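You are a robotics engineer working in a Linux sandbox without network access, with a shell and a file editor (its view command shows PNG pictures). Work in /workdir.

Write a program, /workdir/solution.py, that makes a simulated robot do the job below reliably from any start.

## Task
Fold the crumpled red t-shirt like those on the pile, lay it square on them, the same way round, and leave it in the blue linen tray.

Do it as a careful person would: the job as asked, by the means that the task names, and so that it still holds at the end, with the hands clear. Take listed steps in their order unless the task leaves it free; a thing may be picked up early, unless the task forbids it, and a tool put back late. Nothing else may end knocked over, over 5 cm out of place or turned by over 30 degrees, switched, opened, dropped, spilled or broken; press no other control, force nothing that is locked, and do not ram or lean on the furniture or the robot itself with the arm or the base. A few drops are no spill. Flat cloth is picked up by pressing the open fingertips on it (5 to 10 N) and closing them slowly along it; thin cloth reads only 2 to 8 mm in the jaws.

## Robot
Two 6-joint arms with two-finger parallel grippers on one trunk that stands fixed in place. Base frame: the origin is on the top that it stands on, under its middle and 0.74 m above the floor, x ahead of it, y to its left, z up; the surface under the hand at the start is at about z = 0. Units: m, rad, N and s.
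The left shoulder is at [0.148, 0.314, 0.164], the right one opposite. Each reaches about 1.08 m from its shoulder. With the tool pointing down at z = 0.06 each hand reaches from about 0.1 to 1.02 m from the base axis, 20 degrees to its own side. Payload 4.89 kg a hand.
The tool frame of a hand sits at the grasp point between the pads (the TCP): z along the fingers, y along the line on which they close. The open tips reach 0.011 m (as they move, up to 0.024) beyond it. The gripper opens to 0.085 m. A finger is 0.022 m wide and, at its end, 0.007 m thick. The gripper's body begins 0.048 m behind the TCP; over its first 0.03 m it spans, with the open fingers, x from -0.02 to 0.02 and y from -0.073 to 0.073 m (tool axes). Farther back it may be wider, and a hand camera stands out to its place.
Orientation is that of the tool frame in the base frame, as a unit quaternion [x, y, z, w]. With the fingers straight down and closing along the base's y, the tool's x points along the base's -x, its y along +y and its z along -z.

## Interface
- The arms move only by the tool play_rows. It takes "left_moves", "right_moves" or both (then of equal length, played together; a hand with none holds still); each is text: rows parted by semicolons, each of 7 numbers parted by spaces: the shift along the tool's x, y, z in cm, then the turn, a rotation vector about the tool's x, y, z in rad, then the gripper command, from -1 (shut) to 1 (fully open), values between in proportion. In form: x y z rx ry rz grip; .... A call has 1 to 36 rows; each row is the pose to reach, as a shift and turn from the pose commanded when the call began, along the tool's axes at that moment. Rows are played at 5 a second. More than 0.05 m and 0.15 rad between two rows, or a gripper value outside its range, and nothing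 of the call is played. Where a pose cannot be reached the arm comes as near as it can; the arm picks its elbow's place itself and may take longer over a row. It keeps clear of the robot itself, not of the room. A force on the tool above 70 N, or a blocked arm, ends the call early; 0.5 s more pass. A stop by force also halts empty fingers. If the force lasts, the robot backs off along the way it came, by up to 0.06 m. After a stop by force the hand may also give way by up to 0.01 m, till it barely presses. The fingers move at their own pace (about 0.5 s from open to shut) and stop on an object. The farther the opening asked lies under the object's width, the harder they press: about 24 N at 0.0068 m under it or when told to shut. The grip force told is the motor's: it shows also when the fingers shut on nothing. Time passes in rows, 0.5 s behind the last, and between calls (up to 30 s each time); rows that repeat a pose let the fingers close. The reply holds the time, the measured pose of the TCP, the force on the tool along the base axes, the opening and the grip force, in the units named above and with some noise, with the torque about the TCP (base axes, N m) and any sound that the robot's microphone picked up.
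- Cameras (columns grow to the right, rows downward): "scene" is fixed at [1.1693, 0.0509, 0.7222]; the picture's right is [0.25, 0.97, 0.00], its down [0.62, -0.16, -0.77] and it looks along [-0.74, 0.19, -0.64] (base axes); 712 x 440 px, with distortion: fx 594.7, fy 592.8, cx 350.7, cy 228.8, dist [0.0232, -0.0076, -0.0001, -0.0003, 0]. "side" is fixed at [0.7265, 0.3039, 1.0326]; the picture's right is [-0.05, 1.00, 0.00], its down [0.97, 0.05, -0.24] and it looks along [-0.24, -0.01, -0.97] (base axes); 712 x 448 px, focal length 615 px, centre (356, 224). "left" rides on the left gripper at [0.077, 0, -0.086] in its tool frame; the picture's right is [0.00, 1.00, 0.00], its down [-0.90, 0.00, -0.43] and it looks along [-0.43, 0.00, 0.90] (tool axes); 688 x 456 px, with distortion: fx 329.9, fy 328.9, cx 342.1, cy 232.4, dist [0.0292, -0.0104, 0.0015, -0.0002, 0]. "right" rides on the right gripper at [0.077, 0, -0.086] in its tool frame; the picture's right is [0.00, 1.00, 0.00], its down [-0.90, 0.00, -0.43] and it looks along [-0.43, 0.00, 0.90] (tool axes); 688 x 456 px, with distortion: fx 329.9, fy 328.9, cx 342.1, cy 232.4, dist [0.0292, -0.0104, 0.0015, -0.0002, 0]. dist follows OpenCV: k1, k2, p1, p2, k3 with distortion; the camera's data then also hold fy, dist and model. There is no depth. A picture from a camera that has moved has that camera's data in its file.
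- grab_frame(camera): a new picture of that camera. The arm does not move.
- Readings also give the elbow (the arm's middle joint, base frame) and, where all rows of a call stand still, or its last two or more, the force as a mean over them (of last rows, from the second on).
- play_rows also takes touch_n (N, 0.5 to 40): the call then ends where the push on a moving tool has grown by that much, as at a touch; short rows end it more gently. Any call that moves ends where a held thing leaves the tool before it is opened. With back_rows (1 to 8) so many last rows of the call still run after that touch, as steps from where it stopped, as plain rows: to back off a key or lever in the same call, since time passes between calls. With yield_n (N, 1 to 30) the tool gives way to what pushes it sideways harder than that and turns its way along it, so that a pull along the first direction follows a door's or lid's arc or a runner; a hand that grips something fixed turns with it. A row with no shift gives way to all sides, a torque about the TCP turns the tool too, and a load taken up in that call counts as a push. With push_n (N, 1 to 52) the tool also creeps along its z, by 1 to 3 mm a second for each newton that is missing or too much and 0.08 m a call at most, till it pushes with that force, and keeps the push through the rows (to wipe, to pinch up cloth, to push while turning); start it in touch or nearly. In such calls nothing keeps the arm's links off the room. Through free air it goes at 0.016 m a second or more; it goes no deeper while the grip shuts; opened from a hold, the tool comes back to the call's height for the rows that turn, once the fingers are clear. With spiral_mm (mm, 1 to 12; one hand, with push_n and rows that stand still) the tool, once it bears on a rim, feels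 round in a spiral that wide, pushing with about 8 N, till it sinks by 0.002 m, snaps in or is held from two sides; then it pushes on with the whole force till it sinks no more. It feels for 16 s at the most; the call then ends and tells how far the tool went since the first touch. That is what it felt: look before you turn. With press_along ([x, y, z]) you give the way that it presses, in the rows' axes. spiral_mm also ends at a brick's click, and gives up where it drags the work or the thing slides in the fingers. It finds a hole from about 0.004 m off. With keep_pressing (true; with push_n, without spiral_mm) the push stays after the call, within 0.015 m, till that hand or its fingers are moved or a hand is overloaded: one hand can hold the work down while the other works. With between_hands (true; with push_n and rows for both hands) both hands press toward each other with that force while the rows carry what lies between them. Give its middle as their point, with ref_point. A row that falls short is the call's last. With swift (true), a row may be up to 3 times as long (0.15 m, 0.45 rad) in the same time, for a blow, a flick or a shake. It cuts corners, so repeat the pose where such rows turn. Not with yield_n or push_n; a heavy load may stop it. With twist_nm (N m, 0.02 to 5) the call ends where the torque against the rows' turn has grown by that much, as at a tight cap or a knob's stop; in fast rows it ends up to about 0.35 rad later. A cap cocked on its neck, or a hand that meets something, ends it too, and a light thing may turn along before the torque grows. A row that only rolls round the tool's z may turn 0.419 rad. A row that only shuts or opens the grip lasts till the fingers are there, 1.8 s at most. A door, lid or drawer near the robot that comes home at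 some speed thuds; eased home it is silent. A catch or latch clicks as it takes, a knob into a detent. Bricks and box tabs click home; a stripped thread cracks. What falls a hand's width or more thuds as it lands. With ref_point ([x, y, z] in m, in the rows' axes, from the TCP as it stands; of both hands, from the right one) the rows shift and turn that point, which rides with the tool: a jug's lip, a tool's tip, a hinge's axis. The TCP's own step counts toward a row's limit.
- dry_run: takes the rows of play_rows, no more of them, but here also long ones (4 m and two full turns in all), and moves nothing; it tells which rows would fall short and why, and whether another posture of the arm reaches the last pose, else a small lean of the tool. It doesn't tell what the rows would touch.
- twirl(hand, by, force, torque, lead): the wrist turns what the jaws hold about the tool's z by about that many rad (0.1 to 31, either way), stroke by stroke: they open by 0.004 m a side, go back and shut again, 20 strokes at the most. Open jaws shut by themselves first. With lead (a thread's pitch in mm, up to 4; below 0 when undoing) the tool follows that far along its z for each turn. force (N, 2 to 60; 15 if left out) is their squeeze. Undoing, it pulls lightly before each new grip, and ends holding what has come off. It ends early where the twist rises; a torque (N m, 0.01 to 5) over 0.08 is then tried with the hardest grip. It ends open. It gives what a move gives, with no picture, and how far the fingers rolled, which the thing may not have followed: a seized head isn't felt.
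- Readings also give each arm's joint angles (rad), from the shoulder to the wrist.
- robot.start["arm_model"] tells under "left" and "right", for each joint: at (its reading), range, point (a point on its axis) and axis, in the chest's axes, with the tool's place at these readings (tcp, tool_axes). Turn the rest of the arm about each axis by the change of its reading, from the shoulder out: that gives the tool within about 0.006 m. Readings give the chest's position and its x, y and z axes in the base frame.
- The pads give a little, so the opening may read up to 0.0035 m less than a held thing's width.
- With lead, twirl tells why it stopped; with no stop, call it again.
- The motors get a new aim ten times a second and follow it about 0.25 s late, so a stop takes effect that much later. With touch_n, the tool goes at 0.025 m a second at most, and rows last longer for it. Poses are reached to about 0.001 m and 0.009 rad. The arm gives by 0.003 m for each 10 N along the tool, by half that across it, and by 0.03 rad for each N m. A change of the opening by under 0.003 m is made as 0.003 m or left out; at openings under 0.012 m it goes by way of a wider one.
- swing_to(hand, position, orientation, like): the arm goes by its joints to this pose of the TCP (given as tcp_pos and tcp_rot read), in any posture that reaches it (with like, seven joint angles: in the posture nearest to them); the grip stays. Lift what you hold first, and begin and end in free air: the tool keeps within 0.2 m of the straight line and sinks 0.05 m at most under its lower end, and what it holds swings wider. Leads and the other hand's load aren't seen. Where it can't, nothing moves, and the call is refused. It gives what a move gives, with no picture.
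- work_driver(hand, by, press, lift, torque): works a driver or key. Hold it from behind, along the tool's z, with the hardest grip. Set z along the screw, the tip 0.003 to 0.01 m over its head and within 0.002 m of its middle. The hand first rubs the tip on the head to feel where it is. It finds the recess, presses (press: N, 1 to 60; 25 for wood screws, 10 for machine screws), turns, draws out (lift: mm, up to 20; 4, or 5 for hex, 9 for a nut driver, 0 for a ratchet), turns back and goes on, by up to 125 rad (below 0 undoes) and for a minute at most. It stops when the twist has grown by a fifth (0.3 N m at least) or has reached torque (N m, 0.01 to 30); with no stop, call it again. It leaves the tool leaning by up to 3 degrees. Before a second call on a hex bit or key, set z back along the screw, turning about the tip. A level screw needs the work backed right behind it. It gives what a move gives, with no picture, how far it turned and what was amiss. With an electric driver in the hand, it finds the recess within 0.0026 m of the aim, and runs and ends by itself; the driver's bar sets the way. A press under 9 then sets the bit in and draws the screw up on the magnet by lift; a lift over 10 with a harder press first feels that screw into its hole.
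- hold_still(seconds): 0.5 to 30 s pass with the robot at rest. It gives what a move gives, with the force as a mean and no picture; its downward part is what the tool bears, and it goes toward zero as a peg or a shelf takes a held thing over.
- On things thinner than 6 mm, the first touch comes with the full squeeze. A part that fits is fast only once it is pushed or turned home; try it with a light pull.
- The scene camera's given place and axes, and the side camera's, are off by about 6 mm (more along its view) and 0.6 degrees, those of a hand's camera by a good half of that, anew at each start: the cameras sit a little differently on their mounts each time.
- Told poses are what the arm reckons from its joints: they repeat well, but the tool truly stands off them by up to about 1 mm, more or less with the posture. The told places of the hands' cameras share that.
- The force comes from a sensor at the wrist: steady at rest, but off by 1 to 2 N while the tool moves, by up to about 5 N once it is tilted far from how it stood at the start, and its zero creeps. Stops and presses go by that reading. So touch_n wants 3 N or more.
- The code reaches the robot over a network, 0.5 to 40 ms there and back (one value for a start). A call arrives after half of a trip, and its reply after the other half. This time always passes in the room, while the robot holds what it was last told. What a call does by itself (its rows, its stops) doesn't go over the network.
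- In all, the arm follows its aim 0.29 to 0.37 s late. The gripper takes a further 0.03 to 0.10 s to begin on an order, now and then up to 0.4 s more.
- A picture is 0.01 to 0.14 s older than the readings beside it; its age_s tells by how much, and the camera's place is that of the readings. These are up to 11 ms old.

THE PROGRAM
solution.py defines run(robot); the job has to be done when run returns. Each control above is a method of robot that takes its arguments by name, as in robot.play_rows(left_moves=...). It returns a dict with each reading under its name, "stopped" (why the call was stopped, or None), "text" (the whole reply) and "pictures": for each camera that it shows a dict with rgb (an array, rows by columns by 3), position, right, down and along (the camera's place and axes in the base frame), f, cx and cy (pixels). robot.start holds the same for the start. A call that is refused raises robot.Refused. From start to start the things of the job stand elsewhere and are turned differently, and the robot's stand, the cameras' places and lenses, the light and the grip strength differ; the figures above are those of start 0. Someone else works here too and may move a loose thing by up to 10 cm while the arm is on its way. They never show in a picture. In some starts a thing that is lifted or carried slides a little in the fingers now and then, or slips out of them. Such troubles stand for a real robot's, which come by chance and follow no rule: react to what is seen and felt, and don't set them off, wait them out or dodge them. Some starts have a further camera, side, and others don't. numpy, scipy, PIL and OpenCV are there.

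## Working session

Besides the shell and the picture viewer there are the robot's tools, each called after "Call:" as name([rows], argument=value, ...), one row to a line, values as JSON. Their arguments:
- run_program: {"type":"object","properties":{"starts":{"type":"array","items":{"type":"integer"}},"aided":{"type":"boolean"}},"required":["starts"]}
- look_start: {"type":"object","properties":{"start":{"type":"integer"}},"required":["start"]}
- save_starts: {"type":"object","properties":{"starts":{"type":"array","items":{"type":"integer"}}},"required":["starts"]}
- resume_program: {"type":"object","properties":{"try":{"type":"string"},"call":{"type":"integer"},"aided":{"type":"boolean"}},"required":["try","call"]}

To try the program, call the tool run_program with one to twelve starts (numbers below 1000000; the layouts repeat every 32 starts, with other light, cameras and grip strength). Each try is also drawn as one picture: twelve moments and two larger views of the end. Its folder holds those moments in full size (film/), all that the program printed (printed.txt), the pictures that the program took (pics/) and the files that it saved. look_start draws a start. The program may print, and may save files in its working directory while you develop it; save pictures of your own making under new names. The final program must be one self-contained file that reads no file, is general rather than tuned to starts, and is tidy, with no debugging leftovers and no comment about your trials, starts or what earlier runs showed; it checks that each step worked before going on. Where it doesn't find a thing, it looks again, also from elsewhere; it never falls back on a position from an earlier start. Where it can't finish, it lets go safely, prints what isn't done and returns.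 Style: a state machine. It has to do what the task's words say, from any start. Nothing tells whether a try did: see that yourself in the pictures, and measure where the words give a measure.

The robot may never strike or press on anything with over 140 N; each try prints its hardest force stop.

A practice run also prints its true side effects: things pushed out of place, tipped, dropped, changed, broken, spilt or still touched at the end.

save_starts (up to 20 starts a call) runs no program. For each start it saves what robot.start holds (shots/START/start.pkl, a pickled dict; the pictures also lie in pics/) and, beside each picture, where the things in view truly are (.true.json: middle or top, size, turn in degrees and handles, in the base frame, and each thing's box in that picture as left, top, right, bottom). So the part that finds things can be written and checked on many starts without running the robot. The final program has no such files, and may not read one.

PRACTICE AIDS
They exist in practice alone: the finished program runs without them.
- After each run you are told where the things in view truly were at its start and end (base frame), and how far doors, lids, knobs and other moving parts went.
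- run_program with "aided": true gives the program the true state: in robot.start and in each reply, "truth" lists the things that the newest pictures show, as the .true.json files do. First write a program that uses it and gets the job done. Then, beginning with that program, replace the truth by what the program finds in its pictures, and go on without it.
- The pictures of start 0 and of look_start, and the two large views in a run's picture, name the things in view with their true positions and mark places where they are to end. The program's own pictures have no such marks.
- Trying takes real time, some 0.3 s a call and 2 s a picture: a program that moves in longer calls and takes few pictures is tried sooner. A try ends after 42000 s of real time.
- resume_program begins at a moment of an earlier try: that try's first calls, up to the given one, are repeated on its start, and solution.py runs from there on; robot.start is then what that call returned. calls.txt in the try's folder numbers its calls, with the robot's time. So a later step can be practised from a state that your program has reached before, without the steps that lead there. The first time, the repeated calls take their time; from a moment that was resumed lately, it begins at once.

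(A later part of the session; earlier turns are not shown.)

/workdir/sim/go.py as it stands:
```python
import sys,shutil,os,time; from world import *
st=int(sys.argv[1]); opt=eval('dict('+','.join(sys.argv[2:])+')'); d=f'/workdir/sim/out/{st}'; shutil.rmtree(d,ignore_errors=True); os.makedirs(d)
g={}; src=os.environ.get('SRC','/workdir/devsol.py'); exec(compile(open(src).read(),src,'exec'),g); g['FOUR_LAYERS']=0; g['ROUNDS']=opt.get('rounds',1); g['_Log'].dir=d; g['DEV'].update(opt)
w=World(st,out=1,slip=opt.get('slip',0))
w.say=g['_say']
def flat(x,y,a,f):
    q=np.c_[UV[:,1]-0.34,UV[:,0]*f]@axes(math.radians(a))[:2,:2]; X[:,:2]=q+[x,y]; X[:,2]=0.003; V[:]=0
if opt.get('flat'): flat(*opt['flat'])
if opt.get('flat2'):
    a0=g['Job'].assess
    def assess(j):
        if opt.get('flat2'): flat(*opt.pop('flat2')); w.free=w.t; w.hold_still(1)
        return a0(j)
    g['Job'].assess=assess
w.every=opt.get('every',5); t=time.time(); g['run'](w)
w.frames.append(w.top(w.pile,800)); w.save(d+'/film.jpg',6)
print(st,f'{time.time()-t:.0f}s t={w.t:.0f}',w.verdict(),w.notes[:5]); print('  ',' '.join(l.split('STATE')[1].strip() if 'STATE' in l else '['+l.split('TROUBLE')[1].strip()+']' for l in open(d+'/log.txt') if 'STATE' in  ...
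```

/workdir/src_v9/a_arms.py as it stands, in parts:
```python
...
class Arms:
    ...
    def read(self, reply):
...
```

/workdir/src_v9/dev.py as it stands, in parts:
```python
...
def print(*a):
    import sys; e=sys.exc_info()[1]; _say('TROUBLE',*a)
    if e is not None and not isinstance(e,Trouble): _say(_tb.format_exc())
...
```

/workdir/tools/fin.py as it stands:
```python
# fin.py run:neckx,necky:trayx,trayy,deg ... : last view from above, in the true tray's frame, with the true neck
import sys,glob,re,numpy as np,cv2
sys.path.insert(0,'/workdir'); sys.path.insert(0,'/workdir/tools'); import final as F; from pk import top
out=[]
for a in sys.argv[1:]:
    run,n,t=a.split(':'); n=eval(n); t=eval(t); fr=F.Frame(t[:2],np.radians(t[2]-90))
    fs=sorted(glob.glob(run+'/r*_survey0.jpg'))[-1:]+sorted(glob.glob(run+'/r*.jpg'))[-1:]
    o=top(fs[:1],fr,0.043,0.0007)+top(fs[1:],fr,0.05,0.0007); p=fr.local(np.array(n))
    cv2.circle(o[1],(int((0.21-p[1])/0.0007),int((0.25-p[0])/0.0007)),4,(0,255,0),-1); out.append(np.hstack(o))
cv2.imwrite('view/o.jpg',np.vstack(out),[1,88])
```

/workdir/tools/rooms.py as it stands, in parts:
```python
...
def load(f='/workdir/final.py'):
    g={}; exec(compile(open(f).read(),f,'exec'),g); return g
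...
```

```bash
cd /workdir; cat src/dev.py; cp -r src src_v9; ls runs | tail -40; ls tools; cat /tmp/fin.py; cat /tmp/lays.py
```

```text
# ================================================================ development wrapper
import time as _time, pickle as _pickle, os as _os, traceback as _tb
DEV = dict(stop=None, resume=None, max_miss=1, states=30)
class _Log:
    f=None; n=0; t0=_time.time(); dir='.'; robot=None; calls=0; clock=0
def _say(*a):
    m=' '.join(str(x) for x in a)
    if _Log.f is None: _Log.f=open(_Log.dir+'/log.txt','a')
    _Log.f.write(f'{_time.time()-_Log.t0:5.0f}s t={_Log.clock:5.1f} #{_Log.calls} {m}\n'); _Log.f.flush()
def _r(v,n=3): return np.round(np.asarray(v,float),n).tolist()
def _fr(f): return f'({f.origin[0]:.3f},{f.origin[1]:.3f},{math.degrees(f.angle):.1f})'
class _Spy:
    def __init__(s,r): s.r=r; s.start=r.start; s.Refused=r.Refused
    def __getattr__(s,name):
        def call(**k):
            o=getattr(s.r,name)(**k); _Log.calls+=1; _Log.clock=o.get('clock',_Log.clock)
            if name!='grab_frame':
                m=name[:4]+' '+','.join(a for a in k if 'moves' not in a and a!='swift')
                for h in HANDS: m+=f" | {_r(o[h+'_tcp_pos'])} F{_r(o[h+'_force'],1)} g{o[h+'_finger_gap']}"
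                if o['stopped']: m+=' STOP '+o['stopped'][:80]
                for l in o['text'].split('\n'):
                    if 'reach' in l or 'sound' in l or 'heard' in l: m+='\n      ! '+l[:220]
                _say(' ',m)
                if DEV.get('film') and name=='play_rows' and min(o['left_finger_gap'],o['right_finger_gap'])<0.02 and 'push_n' not in k:
                    f=s.r.grab_frame(camera='scene'); _Log.calls+=1; cv2.imwrite(f"{_Log.dir}/c{_Log.calls:03d}_{_last.get('state','')}.jpg",(255*(f['pictures']['scene']['rgb'][:,:,::-1]/255.)**0.7).astype(np.uint8),[1,85])
            for t in o.get('truth',None) or []:
                if name=='grab_frame' and t['name']=='red staff t-shirt': _last['truth']=t
                if name=='grab_frame' and t['name']=='red staff t-shirt' and 'neck' in t and t['neck']!=getattr(s,'neck',0): s.neck=t['neck']; _say('    truth open',t['lies_open'],'neck',t['neck'],'own',t['own_corners'],'top',t['top_z']); _last.get('state')=='check' and _say('    TRUTH',[x for x in o['truth'] if 'shirt' in x['name']])
            return o
        return call
def _px(p): return ((np.asarray(p)[...,:2]-CORNER)/CELL)[...,::-1].round().astype(np.int32)
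_last={}
def _show(tag,views=None,z=0.006,lines=(),dots=(),mask=None):
    views=views or _last['views']; im=np.zeros((*GRID.shape[:2],3),np.float32); n=np.zeros(GRID.shape[:2],np.float32)
    for v in views: c,k=v.from_above(z); im+=c*k[...,None]; n+=k
    im=(np.clip(im/np.maximum(n,1)[...,None]*0.9,0,1)**0.75*255).astype(np.uint8)
    if mask is not None: cv2.drawContours(im,cv2.findContours(mask.astype(np.uint8),0,1)[0],-1,(255,255,0),1)
    for l in lines: cv2.polylines(im,[_px(l)],True,(0,255,255),1)
    for d in dots:
        if d is not None: cv2.circle(im,tuple(map(int,_px(d))),3,(0,255,0),-1)
    im=np.ascontiguousarray(im[::-1,::-1][70:520,100:660]); cv2.putText(im,tag,(4,16),0,0.55,(255,128,0),2); _Log.n+=1
    cv2.imwrite(f'{_Log.dir}/d{_Log.n:02d}_{tag.split()[0]}.jpg',im[:,:,::-1],[1,88])
def _wrap(owner,name,after):
    f=getattr(owner,name) if not isinstance(owner,dict) else owner[name]
    def g(*a,**k):
        o=f(*a,**k); after(o,*a,**k); return o
    g.__name__=name
    if isinstance(owner,dict): owner[name]=g
    else: setattr(owner,name,g)
def _cloth(o,s,views,room): _last.update(views=list(views),cloth=s,room=room,lines=[],dots=[],tag=''); _say(f'  cloth area {s.area:.3f} hidden {s.hidden:.4f} up {s.face_up} pale {len(s.pale)} at {_r(s.centre)}')
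def _match(o,s,outline,angles): _last['lines'].append(o[0].world(outline[0])); _last['tag']+=f' {o[1]:.2f}'; _say(f'  match {_fr(o[0])} iou {o[1]:.3f}')
def _laid(o,s,ends,*a): _last['dots']+=list(o.values()); _say('  as_laid',{k:v is not None and _r(v) for k,v in o.items()})
def _flush(tag):
    if _last.get('cloth') is not None and _last.get('tag') is not None:
        r=_last['room']; _show(tag+_last['tag'],lines=_last['lines']+[r.table.world(box(r.table_half)),r.tray.world(box(TRAY_HALF))],dots=_last['dots'],mask=_last['cloth'].mask); _last['tag']=None
def _pinch(s,hands,*a,**k):
    if _last.get('dots') is not None: _last['dots']+=[s.point(h) for h in hands]
    _flush(_last.get('state','')); return _pinch0(s,hands,*a,**k)
_pinch0=Arms.pinch; Arms.pinch=_pinch
_c0=Cloth.__init__
def _c1(s,*a): _flush(_last.get('state','')) if _last.get('lines') else None; _c0(s,*a); _cloth(None,s,*a)
Cloth.__init__=_c1
def _tagged(f):
    def g(*a,**k):
        if _last.get('tag') is None: _last['tag']=''
        return f(*a,**k)
    return g
def _dbl(o,s,ends):
    _say(f'  doubled iou {o[0]:.3f} pleats {o[3]:.3f}')
    if o[1] is not None: _last['tag']+=f' d{o[0]:.2f}'; q=o[1].local(np.vstack([np.linspace(a,b,8) for a,b in zip(OUTLINE,np.roll(OUTLINE,-1,0))])); q[:,1]=np.maximum(abs(q[:,1])-o[3],0); _last['lines']=[o[2].world(q)]
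_wrap(Cloth,'doubled',_tagged(_dbl)); _wrap(Cloth,'match',_tagged(_match)); _wrap(Cloth,'as_laid',_laid)
_wrap(Cloth,'align',_tagged(lambda o,s,f,p:(_last['lines'].append(o[0].world(p)),_say(f'  align {_fr(o[0])} mm',np.nan_to_num(o[1]*1000,nan=-1).round().astype(int).tolist())))); _wrap(Cloth,'edge',lambda o,s,f,p,w:_say(f'  edge from {_r(p)} way {w}: {o:.3f}'))
_wrap(Cloth,'squared',_tagged(lambda o,s,f,sd,st,*a:(_last['lines'].append(o.world(folded_outline(sd,0 if st[0]<0.2 else WAIST))),_say(f'  squared {_fr(o)} side {sd}'))))
_wrap(Cloth,'collar',lambda o,s,f:_say(f'  collar {o:.3f}')); _wrap(Cloth,'straightened',lambda o,s,f,sd:_say(f'  straight {_fr(o)} side {sd}')); _wrap(globals(),'packet_flaws',lambda o,v,p:_say('  flaws',{k:round(float(x),2) for k,x in o.items()})); _wrap(globals(),'tray_strays',lambda o,v,r:o and _say('  TRAY STRAYS'))
_wrap(globals(),'find_tray',lambda o,v,*a:_say('  tray',_fr(o[0]),f'seen {o[1]:.2f}'))
_wrap(globals(),'find_pile',lambda o,v,t:(_say('  pile',_fr(o)),_show('pile',v,PILE_TOP,[o.world(PILE_OUTLINE)])))
_wrap(globals(),'find_table',lambda o,v,t:(_say('  table',_fr(o[0]),_r(o[1])),_show('table',v,0,[o[0].world(box(o[1])),t.world(box(TRAY_HALF))])))
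def _looked(o,*a,**k):
    _last.update(seen=o)
    if DEV.get('raw') and _last.get('state')=='take_far_end': cv2.imwrite(f"{_Log.dir}/r{_Log.calls:03d}_far.jpg",(o[0].picture['rgb'][:,:,::-1]*(0.6+0.4*o[0].layers[...,3:])).astype(np.uint8))
    if DEV.get('raw') and _last.get('state') in('survey','fold_hem','measure','check','finish','fetch_tray'):
        for i,v in enumerate(o):
            n=f"{_Log.dir}/r{_Log.calls:03d}_{_last['state']}{i}"; cv2.imwrite(n+'.jpg',v.picture['rgb'][:,:,::-1],[1,95]); _pickle.dump(({k:x for k,x in v.picture.items() if k!='rgb'},cv2.imencode('.png',v.layers[...,3].astype(np.uint8))[1]),open(n+'.pkl','wb'))
_wrap(Job,'look',_looked)
_lb0=Job.left_behind
def _lb(s):
    _last['truth']=None; _V=View.__init__; got=[]
    def v(o,*a): _V(o,*a); got.append(o)
    View.__init__=v; r=_lb0(s); View.__init__=_V; spot=s.shirt.world(box([0.04,0.02])+[0.56,s.side*0.11])
    _show('peel',got,0.006,[spot,s.shirt.world(folded_outline(s.side,WAIST))]); n=f"{_Log.dir}/r{_Log.calls:03d}_peel0"; cv2.imwrite(n+'.jpg',got[0].picture['rgb'][:,:,::-1],[1,95])
    _pickle.dump(({k:x for k,x in got[0].picture.items() if k!='rgb'},cv2.imencode('.png',got[0].layers[...,3].astype(np.uint8))[1]),open(n+'.pkl','wb'))
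    t=_last['truth']; _say('  left_behind',r,'scoop',BITE,TILT,SWEEP,'truth',t and t.get('neck'))
    if r and DEV.get('scoops'): globals().update(zip(('BITE','TILT','SWEEP'),DEV['scoops'][s.scoops%len(DEV['scoops'])]))
    return r
Job.left_behind=_lb
def print(*a):
    import sys; e=sys.exc_info()[1]; _say('TROUBLE',*a)
    if e is not None and not isinstance(e,Trouble): _say(_tb.format_exc())
def run(robot):
    robot=_Spy(robot); job=Job(robot); state=job.survey
    if DEV['resume']:
        c=np.array(robot.start['left_tcp_pos']+robot.start['right_tcp_pos']); import glob
        S=[_pickle.load(open(f,'rb')) for p in DEV['resume'] for f in glob.glob(p)]; S=min(S,key=lambda d:np.abs(d['at']-c).max())
        F=lambda v:Frame(*v[1:]) if isinstance(v,tuple) and len(v)==3 and isinstance(v[0],str) and v[0]=='F' else v
        job.__dict__.update({k:F(v) for k,v in S['job'].items()}); job.room.__dict__.update({k:F(v) for k,v in S['room'].items()})
        job.packet=job.packet and Packet(*(*job.packet,0.0)[:4]); job.arms.pose=S['pose']; job.arms.holding=S['holding']; job.arms.read(robot.start); job.restart=job.make_room; state=getattr(job,S['state']); _Log.calls=S['calls']
        if S['cloth']: job.cloth=Cloth.__new__(Cloth); job.cloth.__dict__.update(S['cloth']); job.cloth.evidence=1.0*job.cloth.mask-job.cloth.clear
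    DEV.get('setup',lambda j:None)(job); seen=set()
    for _ in range(DEV['states']):
        name=state.__name__; _say('STATE',name); _last['state']=name
        P=lambda d:{k:('F',v.origin,v.angle) if isinstance(v,Frame) else tuple(v) if isinstance(v,Packet) else v for k,v in d.items() if k not in('robot','room','arms','cloth','finals','option','restart','tried')}
        o=job.arms.reply
        _pickle.dump(dict(at=np.array(list(o['left_tcp_pos'])+list(o['right_tcp_pos'])),job=P(job.__dict__),room=P(job.room.__dict__),pose=job.arms.pose,holding=job.arms.holding,state=name,calls=_Log.calls,
                          cloth=job.cloth and {k:v for k,v in job.cloth.__dict__.items() if k!='evidence'}),open(f'{_Log.dir}/s{_Log.calls:03d}_{name}.pkl','wb'))
        if name==DEV['stop'] or _Log.clock>DEV.get('tmax',1e9) and name in('pull_out','trail','spread','recover'): break
        if name==DEV.get('stop2') and name in seen: break
        if DEV.get('once') and (job.drapes and name=='pull_out' or _Log.clock>DEV['once'] and name in('pull_out','trail','spread')): break
        seen.add(name); m=job.misses; state=job.step(state)
        if name=='check':
            _show('check',_last['seen'],0.06,[job.pile.world(PILE_OUTLINE)])
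            if DEV.get('redo') and state==job.finish and DEV['redo'](job,robot): job.undone['folded']='x'; job.restart=job.make_room; state=job.take_back; DEV.update(redo=None,stop='pull_out')
        if state is None or job.misses>DEV['max_miss']: break
    _flush('end'); _say('END'); _Log.f.close(); _Log.f=None
006_start22
006_start4
007_start0
007_start1
007_start13
007_start22
008_start0
008_start1
008_start22
008_start7
009_start12
009_start2
009_start21
009_start3
010_start12
011_start3
012_start0
012_start21
012_start3
012_start7
013_start11
013_start13
013_start7
013_start8
014_start33
014_start34
014_start37
014_start46
015_start38
015_start42
015_start47
015_start48
016_start41
016_start50
016_start51
016_start56
017_start36
017_start49
017_start52
017_start57
col.py
dbl.py
dm.py
enh.py
fin.py
geo.py
lastpic.sh
mock.py
mont.py
ms.py
o3.py
ov2.py
overview.py
pk.py
pl.py
reach2.py
replay.py
rooms.py
sh.py
st.sh
tips.py
tl.py
tpl.py
tpl2.py
vw.py
why.py
import sys; sys.path.insert(0,'/workdir/tools'); from rooms import *; import numpy as np
g=load()
for st in (4,9,23,28,29):
    job=job_for(g,st); job.cramped=True; job.room.tray=g['Frame'](job.berth(),job.home.angle)
    print(st,'table',np.round(job.room.table.origin,3),np.round(job.room.table_half,3),'berth',np.round(job.berth(),3))
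    for k,o in job.last_holds().items():
        print('  ',k,len(o),[(round(x.cost,1),np.round(x.frame.origin,2).tolist(),round(np.degrees(x.frame.angle))) for x in o[:3]])
    for span in (0.7,0.74,0.78):
        job.span=span; o=sorted([x for l in g['rough_layouts'](span) for x in g['placements'](l,job.room,job.diagonal_goal)],key=lambda x:x.cost)
        for x in o[:4]:
            e=g['placed_stages'](x.layout,x.frame)[-1][1]; print('     diag',span,round(x.cost,1),np.round(e['left'][:2],2),np.round(e['right'][:2],2),'far free',[round(float(job.room.on_table(x.frame.world([-0.455,y]))),3) for y in (-0.03,0.03)])
import glob,re,pickle,numpy as np,cv2,sys
sys.path.insert(0,'/workdir'); import final as F
ims=[]
for run in sorted(glob.glob('runs/01[3-7]_*'))+sorted(glob.glob('runs/00[6-9]_*')+glob.glob('runs/012_*')):
    log=open(run+'/log.txt').read()
    for m in re.finditer(r'#(\d+) STATE lay_open',log):
        rest=log[m.end():]; rest=rest[:[x.start() for x in re.finditer('STATE|END',rest)][:2][-1]]
        d=re.search(r'doubled iou (\S+) pleats (\S+)',rest); a=re.search(r'as_laid (.*)',rest)
        try: S=pickle.load(open(f'{run}/s{int(m[1]):03d}_lay_open.pkl','rb'))
        except Exception as e: continue
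        pl=[re.findall(r'\| (\[[^\]]*\]) F\S+ \S+ \S+ g(\S+)',l) for l in rest.split('\n') if ' play' in l]
        if len(pl)<2 or not d: print(run,'--',re.findall('match.*',rest)); continue
        ends={h:np.array(eval(pl[1][k][0]))[:2] for k,h in enumerate(('left','right'))}; gaps={h:pl[0][k][1] for k,h in enumerate(('left','right'))}
        c=eval(a[1]) if a else {}; kind={h:[k[0] for k,v in c.items() if v and np.linalg.norm(v-e)<0.07] for h,e in ends.items()}
        h=S['job']['holder']; o=F.OTHER[h]
        print(run,m[1],'trailings',S['job']['trailings'],'holder',h,kind[h],gaps[h],'far',kind[o],gaps[o],'span',round(S['job']['span']+0.025,3),'iou',d[1],d[2])
```

```bash
cd /workdir; head -12 runs/017_start49/calls.txt | cut -c1-160; head -20 runs/017_start49/log.txt | cut -c1-200; python3 - <<'E'
import glob,pickle,numpy as np
for f in sorted(glob.glob('runs/01[67]*/r00[0-5]*survey*.pkl')):
    p,_=pickle.load(open(f,'rb')); print(f,np.round(p['position'],4),p.get('age_s'))
E
```

```text
1 2.1 s play_rows
2 2.1 s grab_frame
3 2.2 s grab_frame
4 4.4 s play_rows
5 4.5 s grab_frame
6 9.9 s play_rows
7 9.9 s grab_frame
8 10.0 s grab_frame
9 13.9 s play_rows
10 22.5 s play_rows
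11 22.6 s grab_frame
12 24.4 s play_rows
    0s t=  0.0 #0 STATE survey
    8s t=  2.1 #1   play  | [0.45, 0.346, 0.619] F[-0.7, -0.3, -0.3] g0.0851 | [0.45, -0.247, 0.62] F[-0.1, 1.0, 0.2] g0.0851
   12s t=  2.1 #3   tray (0.584,0.542,1.1) seen 0.85
   20s t=  4.4 #4   play  | [0.584, 0.522, 0.527] F[-0.4, -0.1, -0.3] g0.0851 | [0.406, -0.419, 0.445] F[0.1, 0.3, 0.1] g0.0851
   22s t=  4.4 #5   tray (0.582,0.544,1.1) seen 1.00
   22s t=  4.4 #5   pile (0.588,0.541,2.2)
   23s t=  4.4 #5   table (0.339,0.130,-0.0) [0.469, 0.596]
   24s t=  4.4 #5   cloth area 0.043 hidden 0.0000 up True pale 0 at [0.662, 0.091]
   24s t=  4.4 #5 STATE pull_out
   42s t=  9.9 #6   play  | [0.663, 0.277, 0.399] F[-0.3, 0.3, -0.1] g0.0851 | [0.664, -0.098, 0.399] F[-0.7, 0.7, 0.1] g0.0851
   46s t=  9.9 #8   cloth area 0.045 hidden 0.0000 up True pale 0 at [0.658, 0.094]
   89s t= 13.9 #9   play  | [0.758, 0.048, 0.026] F[-0.7, 0.2, 4.4] g0.0428 | [0.4, -0.419, 0.447] F[0.0, 0.9, -0.3] g0.0851
  459s t= 22.5 #10   play  | [0.758, 0.048, 0.039] F[-0.1, 0.2, -0.8] g0.0036 | [0.4, -0.419, 0.447] F[0.1, 0.8, 0.1] g0.0851
  532s t= 24.4 #12   play  | [0.708, 0.071, 0.322] F[-0.2, -0.6, -1.0] g0.0036 | [0.4, -0.42, 0.446] F[-0.4, 0.6, -0.3] g0.0851
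  535s t= 24.4 #13 STATE trail
  779s t= 32.0 #14   play  | [0.777, 0.365, 0.293] F[-0.9, -0.3, -0.9] g0.0036 | [0.4, -0.42, 0.446] F[-0.4, 0.5, 0.2] g0.0851
  783s t= 32.0 #15 STATE take_far_end
  866s t= 33.9 #16   play  | [0.776, 0.365, 0.293] F[-0.9, -0.4, -0.9] g0.0036 | [0.422, -0.044, 0.498] F[-0.2, 0.2, 0.4] g0.0851
  873s t= 33.9 #18   cloth area 0.070 hidden 0.0029 up False pale 0 at [0.484, 0.12]
 1048s t= 38.5 #19   play  | [0.777, 0.365, 0.292] F[-0.7, -0.1, -1.1] g0.0036 | [0.308, 0.071, 0.026] F[-0.8, 0.0, 2.3] g0.0423
runs/016_start41/r003_survey0.pkl [0.4502 0.2901 0.7196] 0.041
runs/016_start41/r003_survey1.pkl [ 0.449  -0.1899  0.7197] 0.038
runs/016_start41/r005_survey0.pkl [0.5657 0.2501 0.6198] 0.053
runs/016_start50/r003_survey0.pkl [0.4501 0.2893 0.7191] 0.091
runs/016_start50/r003_survey1.pkl [ 0.4504 -0.1909  0.7199] 0.099
runs/016_start50/r005_survey0.pkl [0.558  0.4472 0.6202] 0.098
runs/016_start51/r003_survey0.pkl [0.4498 0.2892 0.7199] 0.119
runs/016_start51/r003_survey1.pkl [ 0.449  -0.1907  0.7204] 0.127
runs/016_start51/r005_survey0.pkl [0.5725 0.3426 0.6199] 0.108
runs/016_start56/r003_survey0.pkl [0.4501 0.2895 0.7197] 0.019
runs/016_start56/r003_survey1.pkl [ 0.4497 -0.19    0.7199] 0.05
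runs/016_start56/r005_survey0.pkl [0.6188 0.2925 0.62  ] 0.039
runs/017_start36/r003_survey0.pkl [0.4502 0.2902 0.7203] 0.048
runs/017_start36/r003_survey1.pkl [ 0.4503 -0.1893  0.7199] 0.03
runs/017_start36/r005_survey0.pkl [0.5293 0.2075 0.6199] 0.037
runs/017_start49/r003_survey0.pkl [0.4501 0.2898 0.7195] 0.037
runs/017_start49/r003_survey1.pkl [ 0.4492 -0.1907  0.7203] 0.032
runs/017_start49/r005_survey0.pkl [0.5852 0.4527 0.6196] 0.027
runs/017_start52/r003_survey0.pkl [0.4491 0.2899 0.7199] 0.027
runs/017_start52/r003_survey1.pkl [ 0.4487 -0.1903  0.7198] 0.019
runs/017_start52/r005_survey0.pkl [0.626  0.4023 0.6198] 0.025
runs/017_start57/r003_survey0.pkl [0.4496 0.2901 0.7199] 0.041
runs/017_start57/r003_survey1.pkl [ 0.45   -0.1908  0.7203] 0.024
runs/017_start57/r005_survey0.pkl [0.5968 0.4533 0.6189] 0.043
```

```bash
cd /workdir; cat tools/rooms.py; python3 - <<'E'
import glob,pickle,json,re,numpy as np
for run in sorted(glob.glob('runs/01[2-7]_*')):
    st=int(run.split('start')[1])%32
    T=json.load(open(glob.glob(f'shots/{st}/pics/*scene.true.json')[0])); T=T if isinstance(T,list) else T.get('things',T)
    tray=[t for t in T if 'tray' in t['name']][0]
    log=open(run+'/log.txt').read(); m=re.findall(r'tray \(([^)]*)\)',log)[:2]; p=re.findall(r'pile \(([^)]*)\)',log)[:1]
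    ages=[json.load(open(f)).get('age_s') for f in sorted(glob.glob(run+'/pics/*left.json'))[:3]]
    c=tray.get('middle',tray.get('top'))
    print(run,ages,[np.round((np.array(eval(x))[:2]-c[:2])*1000).tolist() for x in m+p])
E
```

```text
import pickle,json,glob,math,numpy as np,cv2,sys
def load(f='/workdir/final.py'):
    g={}; exec(compile(open(f).read(),f,'exec'),g); return g
class Rb:
    class Refused(Exception): pass
def job_for(g,st):
    rg=np.random.default_rng(st); base=pickle.load(open(f'/workdir/shots/{st%32}/start.pkl','rb'))
    th=sum([json.load(open(x))['things'] for x in glob.glob(f'/workdir/shots/{st%32}/pics/*.true.json')],[])
    p=max([x for x in th if x['name']=='folded staff t-shirt'],key=lambda x:x['centre'][2]); F=g['Frame']
    r=Rb(); r.start=base; j=g['Job'](r); T=F([0,0],-math.pi/4 if p['yaw']<70 else 0.); u,w=T.local(p['centre'][:2])
    far=u+(rg.uniform(0.215,0.27) if p["yaw"]>70 else rg.uniform(0.255,0.295)); far=max(far,0.77) if p['yaw']>70 else far; left=w+rg.uniform(0.175,0.19)
    j.room.table=T.moved([far-0.465,left-0.59]); j.room.table_half=np.array([0.465,0.59]); j.room.tray=j.home=j.pile=F(p['centre'][:2],math.radians(p['yaw']-90)); return j
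def px(p): p=np.asarray(p); return np.stack([(0.85-p[...,1])*220,(0.95-p[...,0])*220],-1).round().astype(np.int32)
def draw(g,j,tag=''):
    im=np.full((270,350,3),90,np.uint8); r=j.room
    cv2.fillPoly(im,[px(r.table.world(g['box'](r.table_half)))],(230,230,230)); cv2.fillPoly(im,[px(r.tray.world(g['box'](g['TRAY_HALF'])))],(200,120,60))
    for c,rad in(((0,0),.05),((.06,.42),.075),((.06,-.42),.075)): cv2.circle(im,tuple(map(int,px(c))),int(rad*220),(0,0,0),-1)
    cv2.putText(im,tag,(3,14),0,0.45,(0,255,255),1); return im
def show(ims,cols=4):
    ims=ims+[ims[0]*0]*(-len(ims)%cols); cv2.imwrite('/workdir/view/o.jpg',np.vstack([np.hstack(ims[i:i+cols]) for i in range(0,len(ims),cols)]))
runs/012_start0 [0.117, 0.12, 0.129] [[2.0, -1.0], [0.0, 0.0], [6.0, -3.0]]
runs/012_start21 [0.085, 0.105, 0.1] [[-3.0, -5.0], [-4.0, -5.0], [2.0, -7.0]]
runs/012_start3 [0.023, 0.025, 0.035] [[-3.0, -9.0], [-5.0, -9.0], [1.0, -10.0]]
runs/012_start7 [0.104, 0.108, 0.102] [[-2.0, -3.0], [-3.0, -2.0], [1.0, -4.0]]
runs/013_start11 [0.032, 0.032, 0.034] [[1.0, -7.0], [1.0, -5.0], [6.0, -7.0]]
runs/013_start13 [0.098, 0.089, 0.106] [[-3.0, -9.0], [-3.0, -4.0], [3.0, -8.0]]
runs/013_start7 [0.104, 0.091, 0.102] [[-4.0, -5.0], [-3.0, -1.0], [2.0, -3.0]]
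runs/013_start8 [0.088, 0.108, 0.094] [[-1.0, -5.0], [1.0, 0.0], [4.0, -3.0]]
runs/014_start33 [0.026, 0.048, 0.051] [[2.0, -2.0], [2.0, -1.0], [8.0, -2.0]]
runs/014_start34 [0.021, 0.046, 0.049] [[3.0, -15.0], [0.0, -13.0], [6.0, -15.0]]
runs/014_start37 [0.014, 0.044, 0.023] [[-1.0, 3.0], [-1.0, 4.0], [4.0, 1.0]]
runs/014_start46 [0.043, 0.029, 0.051] [[-4.0, 3.0], [-6.0, 1.0], [0.0, -2.0]]
runs/015_start38 [0.041, 0.048, 0.041] [[-3.0, 2.0], [-4.0, 1.0], [2.0, -1.0]]
runs/015_start42 [0.113, 0.1, 0.085] [[-5.0, -4.0], [-4.0, -1.0], [2.0, -4.0]]
runs/015_start47 [0.033, 0.029, 0.035] [[1.0, -4.0], [0.0, -3.0], [3.0, -6.0]]
runs/015_start48 [0.045, 0.03, 0.037] [[3.0, 4.0], [2.0, 4.0], [7.0, 2.0]]
runs/016_start41 [0.029, 0.041, 0.053] [[-4.0, -3.0], [-2.0, -2.0], [1.0, -6.0]]
runs/016_start50 [0.073, 0.091, 0.098] [[-6.0, -2.0], [-6.0, 2.0], [0.0, -1.0]]
runs/016_start51 [0.112, 0.119, 0.108] [[-5.0, -1.0], [-2.0, 4.0], [5.0, 0.0]]
runs/016_start56 [0.024, 0.019, 0.039] [[-8.0, -1.0], [-5.0, -2.0], [-2.0, -5.0]]
runs/017_start36 [0.032, 0.048, 0.037] [[0.0, 1.0], [1.0, 2.0], [4.0, -5.0]]
runs/017_start49 [0.023, 0.037, 0.027] [[3.0, 3.0], [1.0, 5.0], [7.0, 2.0]]
runs/017_start52 [0.034, 0.027, 0.025] [[1.0, 3.0], [-1.0, 3.0], [5.0, 1.0]]
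runs/017_start57 [0.043, 0.041, 0.043] [[1.0, -3.0], [1.0, 0.0], [7.0, -5.0]]
```

```bash
cd /workdir; ls sim; cat sim/many.sh; wc -l sim/*.py; grep -n "def \|class " sim/*.py | head -60; grep -n "cam_err\|camerr\|mount" sim/*.py | head
```

```text
cloth.py
go.py
heaps
jit.py
many.sh
out
reg.sh
t1.py
t2.py
t3.py
t4.py
t5.py
world.py
#!/bin/sh
# many.sh "opts" starts...
cd /workdir/sim; o=$1; shift; export OMP_NUM_THREADS=1 OPENBLAS_NUM_THREADS=1
printf '%s\n' "$@" | xargs -P2 -I{} sh -c "python3 go.py {} $o > /tmp/o{} 2>&1"; for s in "$@"; do cut -c1-700 /tmp/o$s; done
  191 sim/cloth.py
   17 sim/go.py
  164 sim/jit.py
   13 sim/t1.py
   17 sim/t2.py
   23 sim/t3.py
   28 sim/t4.py
   32 sim/t5.py
  205 sim/world.py
  690 total
sim/cloth.py:6:def mesh(h=0.023):
sim/cloth.py:39:def hsh(x:i,y:i,z:i)->i:
sim/cloth.py:41:def ptri(p:v,a:v,b:v,c:v)->v:
sim/cloth.py:57:def pseg(a:v,b:v,c:v,d:v)->v:
sim/cloth.py:61:def wts(k:i,a:v,b:v,c:v,d:v)->v:
sim/cloth.py:65:def addc(k:i,a:i,b:i,c:i,d:i):
sim/cloth.py:71:def broad():
sim/cloth.py:98:def narrow():
sim/cloth.py:108:def touch(i:i,n:v,pen:f,mu:f):
sim/cloth.py:111:def sub(ph:i):
sim/cloth.py:155:def step(ms:i):
sim/cloth.py:170:def raster(n:i,w:i,h:i):
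sim/go.py:6:def flat(x,y,a,f):
sim/go.py:11:    def assess(j):
sim/jit.py:4:def F(n,res,*a):
sim/jit.py:7:def fc(x): return '0x%016X'%struct.unpack('<Q',struct.pack('<d',float(np.float32(x))))[0]
sim/jit.py:8:class Fn:
sim/jit.py:9:    def __init__(s,node,G,sigs):
sim/jit.py:15:    def e(s,x): s.o.append('  '+x)
sim/jit.py:16:    def r(s,x,t): s.n+=1; s.e(f'%t{s.n} = {x}'); return f'%t{s.n}',t
sim/jit.py:17:    def lab(s): s.n+=1; return f'L{s.n}'
sim/jit.py:18:    def at(s,l): s.o.append(l+':')
sim/jit.py:19:    def cv(s,a,t):
sim/jit.py:29:    def shuf(s,x,m): return s.r(f"shufflevector <4 x float> {x}, <4 x float> poison, <4 x i32> <{', '.join(f'i32 {k}' for k in m)}>",'v')
sim/jit.py:30:    def uni(s,a,b):
sim/jit.py:33:    def store(s,n,a):
sim/jit.py:38:    def addr(s,n):
sim/jit.py:47:    def bin(s,op,a,b):
sim/jit.py:52:    def lane(s,v,k): return s.r(f'extractelement <4 x float> {v}, i32 {k}','f')
sim/jit.py:53:    def x(s,n):
sim/jit.py:106:    def put(s,t,a):
sim/jit.py:111:    def jump(s,l): s.e(f'br label %{l}')
sim/jit.py:112:    def block(s,B):
sim/jit.py:134:def build(src,G):
sim/jit.py:156:def g(a:v,b:v)->f:
sim/jit.py:158:def t(n:i)->f:
sim/t1.py:5:def pinch(h,p): b.pinch(**{h:p},z=max(0.0215,0),n=1); print(w.hold[h] and len(w.hold[h][0]))
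sim/t2.py:4:def L(x,z,ww=0.61,yaw=1.57,yc=-0.08,**k):
sim/t2.py:10:def M(c,a,z,ww,**k):
sim/t3.py:7:    def L(x,z,ww=0.61,yaw=1.57,yc=-0.08,**k):
sim/t3.py:13:    def M(c,a,z,ww,**k):
sim/t4.py:5:def two(l,r,**k): return dict(P('left',*l),**P('right',*r),**k)
sim/t4.py:6:def take(pts,z=0.0215,**k):
sim/t4.py:22:def M(c,a,z,**k):
sim/t5.py:6:def two(l,r,**k): return dict(P('left',*l),**P('right',*r),**k)
sim/t5.py:7:def take(pts,z=0.0215,**k):
sim/t5.py:20:def M(c,a,z,**k):
sim/world.py:9:def texture(front):
sim/world.py:18:def boxtris(c,ax,h,n=1):
sim/world.py:27:def axes(a): return np.array([[math.cos(a),math.sin(a),0],[-math.sin(a),math.cos(a),0],[0,0,1]])
sim/world.py:28:class World:
sim/world.py:29:    class Refused(Exception): pass
sim/world.py:30:    def __init__(s,st,out=None,slip=0.0):
sim/world.py:51:    def crumple(s,at):
sim/world.py:66:    def note(s,m):
sim/world.py:68:    def render(s,pos,M,f,cx,cy,shape,own=None):
sim/world.py:88:    def picture(s,c):
sim/world.py:95:    def film(s,tag=''):
sim/world.py:100:    def top(s,c=None,f=560):
sim/world.py:104:    def grab_frame(s,camera):
```

```bash
cd /workdir; sed -n 28,110p sim/world.py; cat sim/go.py; cat sim/reg.sh
```

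```text
class World:
    class Refused(Exception): pass
    def __init__(s,st,out=None,slip=0.0):
        s.rg=rg=np.random.default_rng(st); s.st=st; s.out=out; s.slip=slip; s.notes=[]; s.frames=[]; s.t=0.0; s.npic=0; s.asleep=0
        base=pickle.load(open(f'/workdir/shots/{st%32}/start.pkl','rb'))
        th=sum([json.load(open(g))['things'] for g in glob.glob(f'/workdir/shots/{st%32}/pics/*.true.json')],[])
        p=max([x for x in th if x['name']=='folded staff t-shirt'],key=lambda x:x['centre'][2]); heap=[x for x in th if x['name']=='red staff t-shirt'][0]['centre']
        s.pile=np.array(p['centre'][:2]+[0.]); s.pa=axes(math.radians(p['yaw']-90)); A=s.ta=axes(-math.pi/4 if p['yaw']<70 else 0.)
        u,w,_=A@s.pile; far=u+(rg.uniform(0.215,0.27) if p['yaw']>70 else rg.uniform(0.255,0.285)); far=max(far,0.79) if p['yaw']>70 else far; left=w+rg.uniform(0.175,0.19)
        s.boxes=[(A[0]*(far-0.465)+A[1]*(left-0.59)+[0,0,-0.02],A,np.array([0.465,0.59,0.02]),(222,230,220),14),(s.pile+[0,0,0.0045],s.pa,np.array([0.195,0.16,0.0045]),(85,120,170),3),
                 (s.pile+s.pa[0]*0.015+[0,0,0.025],s.pa,np.array([0.171,0.143,0.018]),RED,3),(np.array([0,0,-0.84]),np.eye(3),np.array([3,3,0.1]),(130,135,128),16),
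                 (A[0]*(far-0.275-0.6)+A[1]*(left+0.35)+[0,0,0.1],A,np.array([0.6,0.35,0.02]),(100,140,130),8)]
        for k,(c,ax,h,_,_) in enumerate(s.boxes): BOX[k,0,:3]=c; BOX[k,1:3,:3]=ax[:2]; BOX[k,3,:3]=h
        CNT[3]=len(s.boxes); CYL[:3]=[[0.06,0.42,0.24,0.075],[0.06,-0.42,0.24,0.075],[0,0,0.3,0.035]]
        T=[boxtris(c,ax,h,n) for c,ax,h,_,n in s.boxes]; s.col=np.vstack([np.tile(b[3],(len(t),1)) for b,t in zip(s.boxes,T)]); s.static=np.vstack(T)
        o=np.array([[-.143,.303],[.143,.303],[.143,.64],[.073,.675],[0,.66],[-.073,.675],[-.143,.64]]); s.puv=np.array([[[0,.45],o[k],o[(k+1)%7]] for k in range(7)])
        s.ptri=s.pile+(0.489-s.puv[...,1:])*s.pa[0]+s.puv[...,:1]*s.pa[1]+[0,0,0.0435]
        s.cams={k:{a:b for a,b in v.items() if a!='rgb'}|{'shape':v['rgb'].shape[:2]} for k,v in base['pictures'].items()}
        s.err={k:(rg.normal(0,0.002 if k in H else 0.0035,3),Rot.from_rotvec(rg.normal(0,0.0035 if k in H else 0.006,3))) for k in s.cams}
        s.gain=rg.uniform(0.7,1.1)*rg.uniform(0.94,1.06,3)
        s.p={h:np.array(base[h+'_tcp_pos'],float) for h in H}; s.R={h:Rot.from_quat(base[h+'_tcp_rot']) for h in H}
        s.gap={h:0.085 for h in H}; s.g={h:1.0 for h in H}; s.hold={h:None for h in H}; s.F={h:np.zeros(3) for h in H}; s.base=base; s.home=s.pile.copy()
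        s.crumple(heap); s.start=dict(base,**s.reply(None)); s.start['pictures']={c:s.picture(c) for c in s.cams}
    def crumple(s,at):
        f=f'/workdir/sim/heaps/{s.st}.npy'; rg=s.rg; PIN[:]=-1; W[:]=1; NOC[:]=0; V[:]=0; C.XR[:]=9
        if os.path.exists(f): X[:]=np.load(f); return
        rg=np.random.default_rng(s.st+999); a=rg.uniform(0,6.28); q=(UV-[0,0.34])@axes(a)[:2,:2]; n=CNT[3]; keep=BOX[0].copy(); BOX[0,3,:2]=5; CNT[3]=1; cy=CYL.copy(); CYL[:]=9
        X[:,0]=0.5+0.03*np.sin(q[:,0]*14+a); X[:,1]=q[:,0]*0.95; X[:,2]=q[:,1]+0.5; i=np.argmin(np.linalg.norm(q-[rg.uniform(-.15,.15),rg.uniform(.1,.3)],axis=1)); PIN[i]=2; W[i]=0; PT[i]=X[i]
        d=C.PAR[2]; C.PAR[2]=5
        for k in range(120): K['step'](10)
        for k in range(400):
            PT[i,2]-=0.004; PT[i,:2]+=0.002*np.array([math.cos(k*0.06+a),math.sin(k*0.05)]); K['step'](10)
            if PT[i,2]<0.13: break
        PIN[:]=-1; W[:]=1
        for k in range(100): K['step'](10)
        X[:,:2]+=np.array(at[:2])-(X[:,:2].min(0)+X[:,:2].max(0))/2; C.PAR[2]=d; CNT[3]=n; BOX[0]=keep; CYL[:]=cy; V[:]=0
        for k in range(60): K['step'](10)
        os.makedirs('/workdir/sim/heaps',exist_ok=True); np.save(f,X)
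    def note(s,m):
        if not s.notes or s.notes[-1][1][:14]!=m[:14]: s.notes.append((round(s.t,1),m))
    def render(s,pos,M,f,cx,cy,shape,own=None):
        if getattr(s,'dirty',0): s.static=np.vstack([boxtris(c,ax,h,n) for c,ax,h,_,n in s.boxes]); s.dirty=False
        h,w=shape; parts=[X[tri,:3],s.ptri,s.static]; col=[np.tile(RED,(len(tri)+7,1)),s.col]
        ang=np.linspace(0,2*math.pi,9); ring=np.cos(ang)[:,None]*M[:,0]+np.sin(ang)[:,None]*M[:,1]
        for k in (H if own!='none' else ()):
            S=arm(k,s.p[k],s.R[k])[0][:-3]; S=S[:-9] if own==k else S
            T=np.array([[[q[:3],q[:3]+ring[j]*q[3],q[:3]+ring[j+1]*q[3]] for j in range(8)] for q in S]).reshape(-1,3,3); parts.append(T); col.append(np.tile((150,155,155),(len(T),1)))
            A=s.R[k].as_matrix().T; tp=tipf(s.gap[k]/0.0425-1)
            for sg in(-1,1):
                for c,hh in(([0,sg*(s.gap[k]/2+0.0035),tp-0.019],[0.011,0.0035,0.019]),([0,sg*(s.gap[k]/2+0.012),tp-0.045],[0.012,0.009,0.02])):
                    parts.append(boxtris(s.p[k]+np.array(c)@A,A,hh)); col.append(np.tile((35,36,36),(12,1)))
        parts.append(boxtris(np.array([-0.03,0,0.4]),np.eye(3),[0.015,0.015,0.4],3)); col.append(np.tile((60,65,80),(108,1)))
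        T=np.vstack(parts); col=np.vstack(col).astype('f4'); q=(T-pos)@M; z=np.where(q[...,2]>0.012,1/np.maximum(q[...,2],1e-6),-1); n=len(T)
        C.RT[:n,:,0]=np.clip(q[...,0]*z*f+cx,-1e5,1e5); C.RT[:n,:,1]=np.clip(q[...,1]*z*f+cy,-1e5,1e5); C.RT[:n,:,2]=z; C.ZB[:]=0; C.ID[:]=n-1; K['raster'](n,w,h)
        I=C.ID[:h,:w]; B=C.BA[:h,:w,:3]; N=np.cross(T[:,1]-T[:,0],T[:,2]-T[:,0]); N/=np.linalg.norm(N,axis=1)[:,None]+1e-12; face=(N*(pos-T[:,0])).sum(1)>0; N[~face]*=-1
        im=col[I]; m=I<len(tri)+7; uv=(np.vstack([UV[tri],s.puv])[I[m]]*B[m][...,None]).sum(1); face[len(tri):]=True
        r,c=np.clip((uv[:,1]*1000).astype(int),0,699),np.clip((uv[:,0]*1000+380).astype(int),0,759)
        im[m]=np.where(face[I[m]][:,None],TEX[1][r,c],TEX[0][r,c]); im*=(0.68+0.32*N@[0.2,0.15,0.97])[I][...,None]
        d=1/np.maximum(C.ZB[:h,:w],0.2); im*=(1-np.clip((d-cv2.GaussianBlur(d,(0,0),3))*40,0,0.3))[...,None]
        return im
    def picture(s,c):
        k=dict(s.cams[c]); shape=k.pop('shape')
        if c in H: M=s.R[c].as_matrix()@CAM; pos=s.p[c]+s.R[c].apply([0.077,0,-0.086])
        else: M=np.array([k['right'],k['down'],k['along']]).T; pos=np.array(k['position'])
        k.update(position=pos.tolist(),right=M[:,0].tolist(),down=M[:,1].tolist(),along=M[:,2].tolist(),fy=k['f'],dist=np.zeros(5))
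        e,r=s.err[c]; im=s.render(pos+M@e,M@r.as_matrix(),k['f'],k['cx'],k['cy'],shape,c)
        k['rgb']=np.clip(cv2.GaussianBlur(im*s.gain,(0,0),0.7)+s.rg.normal(0,2,im.shape),0,255).astype(np.uint8); return k
    def film(s,tag=''):
        if s.out is None: return
        t=np.array([0.45,0.08,0.15]); pos=t+s.ta[0]*1.1+s.ta[1]*-0.55+[0,0,1.0]; al=(t-pos)/np.linalg.norm(t-pos); rt=np.cross(al,[0,0,1]); rt/=np.linalg.norm(rt)
        im=s.render(pos,np.stack([rt,np.cross(al,rt),al],1),400,175,135,(250,350)).clip(0,255).astype(np.uint8)
        cv2.putText(im,f'{s.t:.1f} {tag}',(3,12),0,0.42,(255,255,0),1); s.frames.append(im)
    def top(s,c=None,f=560):
        c=np.array([0.45,0.08,0]) if c is None else c
        im=s.render(c+[0,0,1.6],np.array([[0,-1,0],[-1,0,0],[0,0,-1.]]).T,f,175,125,(250,350),'none').clip(0,255).astype(np.uint8)
        return im
    def grab_frame(s,camera):
        if camera not in s.cams: raise s.Refused('no such camera')
        s.npic+=1; return {'pictures':{camera:s.picture(camera)},'stopped':None}
    def reply(s,stop,text=''):
        o={'stopped':stop,'text':text,'clock':round(s.t,1),'pictures':{}}
        for h in H:
            o[h+'_tcp_pos']=s.p[h].round(4).tolist(); o[h+'_tcp_rot']=s.R[h].as_quat().round(4).tolist(); o[h+'_force']=(s.F[h]+s.rg.normal(0,0.4,3)).round(1).tolist(); o[h+'_finger_gap']=round(s.gap[h],4)
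import sys,shutil,os,time; from world import *
st=int(sys.argv[1]); opt=eval('dict('+','.join(sys.argv[2:])+')'); d=f'/workdir/sim/out/{st}'; shutil.rmtree(d,ignore_errors=True); os.makedirs(d)
g={}; src=os.environ.get('SRC','/workdir/devsol.py'); exec(compile(open(src).read(),src,'exec'),g); g['FOUR_LAYERS']=0; g['ROUNDS']=opt.get('rounds',1); g['_Log'].dir=d; g['DEV'].update(opt)
w=World(st,out=1,slip=opt.get('slip',0))
w.say=g['_say']
def flat(x,y,a,f):
    q=np.c_[UV[:,1]-0.34,UV[:,0]*f]@axes(math.radians(a))[:2,:2]; X[:,:2]=q+[x,y]; X[:,2]=0.003; V[:]=0
if opt.get('flat'): flat(*opt['flat'])
if opt.get('flat2'):
    a0=g['Job'].assess
    def assess(j):
        if opt.get('flat2'): flat(*opt.pop('flat2')); w.free=w.t; w.hold_still(1)
        return a0(j)
    g['Job'].assess=assess
w.every=opt.get('every',5); t=time.time(); g['run'](w)
w.frames.append(w.top(w.pile,800)); w.save(d+'/film.jpg',6)
print(st,f'{time.time()-t:.0f}s t={w.t:.0f}',w.verdict(),w.notes[:5]); print('  ',' '.join(l.split('STATE')[1].strip() if 'STATE' in l else '['+l.split('TROUBLE')[1].strip()+']' for l in open(d+'/log.txt') if 'STATE' in l or 'TROUBLE' in l))
#!/bin/sh
# reg.sh tag "opts" starts... : local regression on a frozen copy of the program
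cd /workdir/sim; t=$1; o=$2; shift; shift; export OMP_NUM_THREADS=1 OPENBLAS_NUM_THREADS=1; cp ../devsol.py /tmp/dev_$t.py; rm -f /tmp/reg_$t.txt
for s in "$@"; do a=$(( (s*37)%60 - 120 )); SRC=/tmp/dev_$t.py nice -n 15 python3 go.py $s $(echo "$o" | sed "s/ANG/$a/") 2>&1 | cut -c1-800 >> /tmp/reg_$t.txt; done
```

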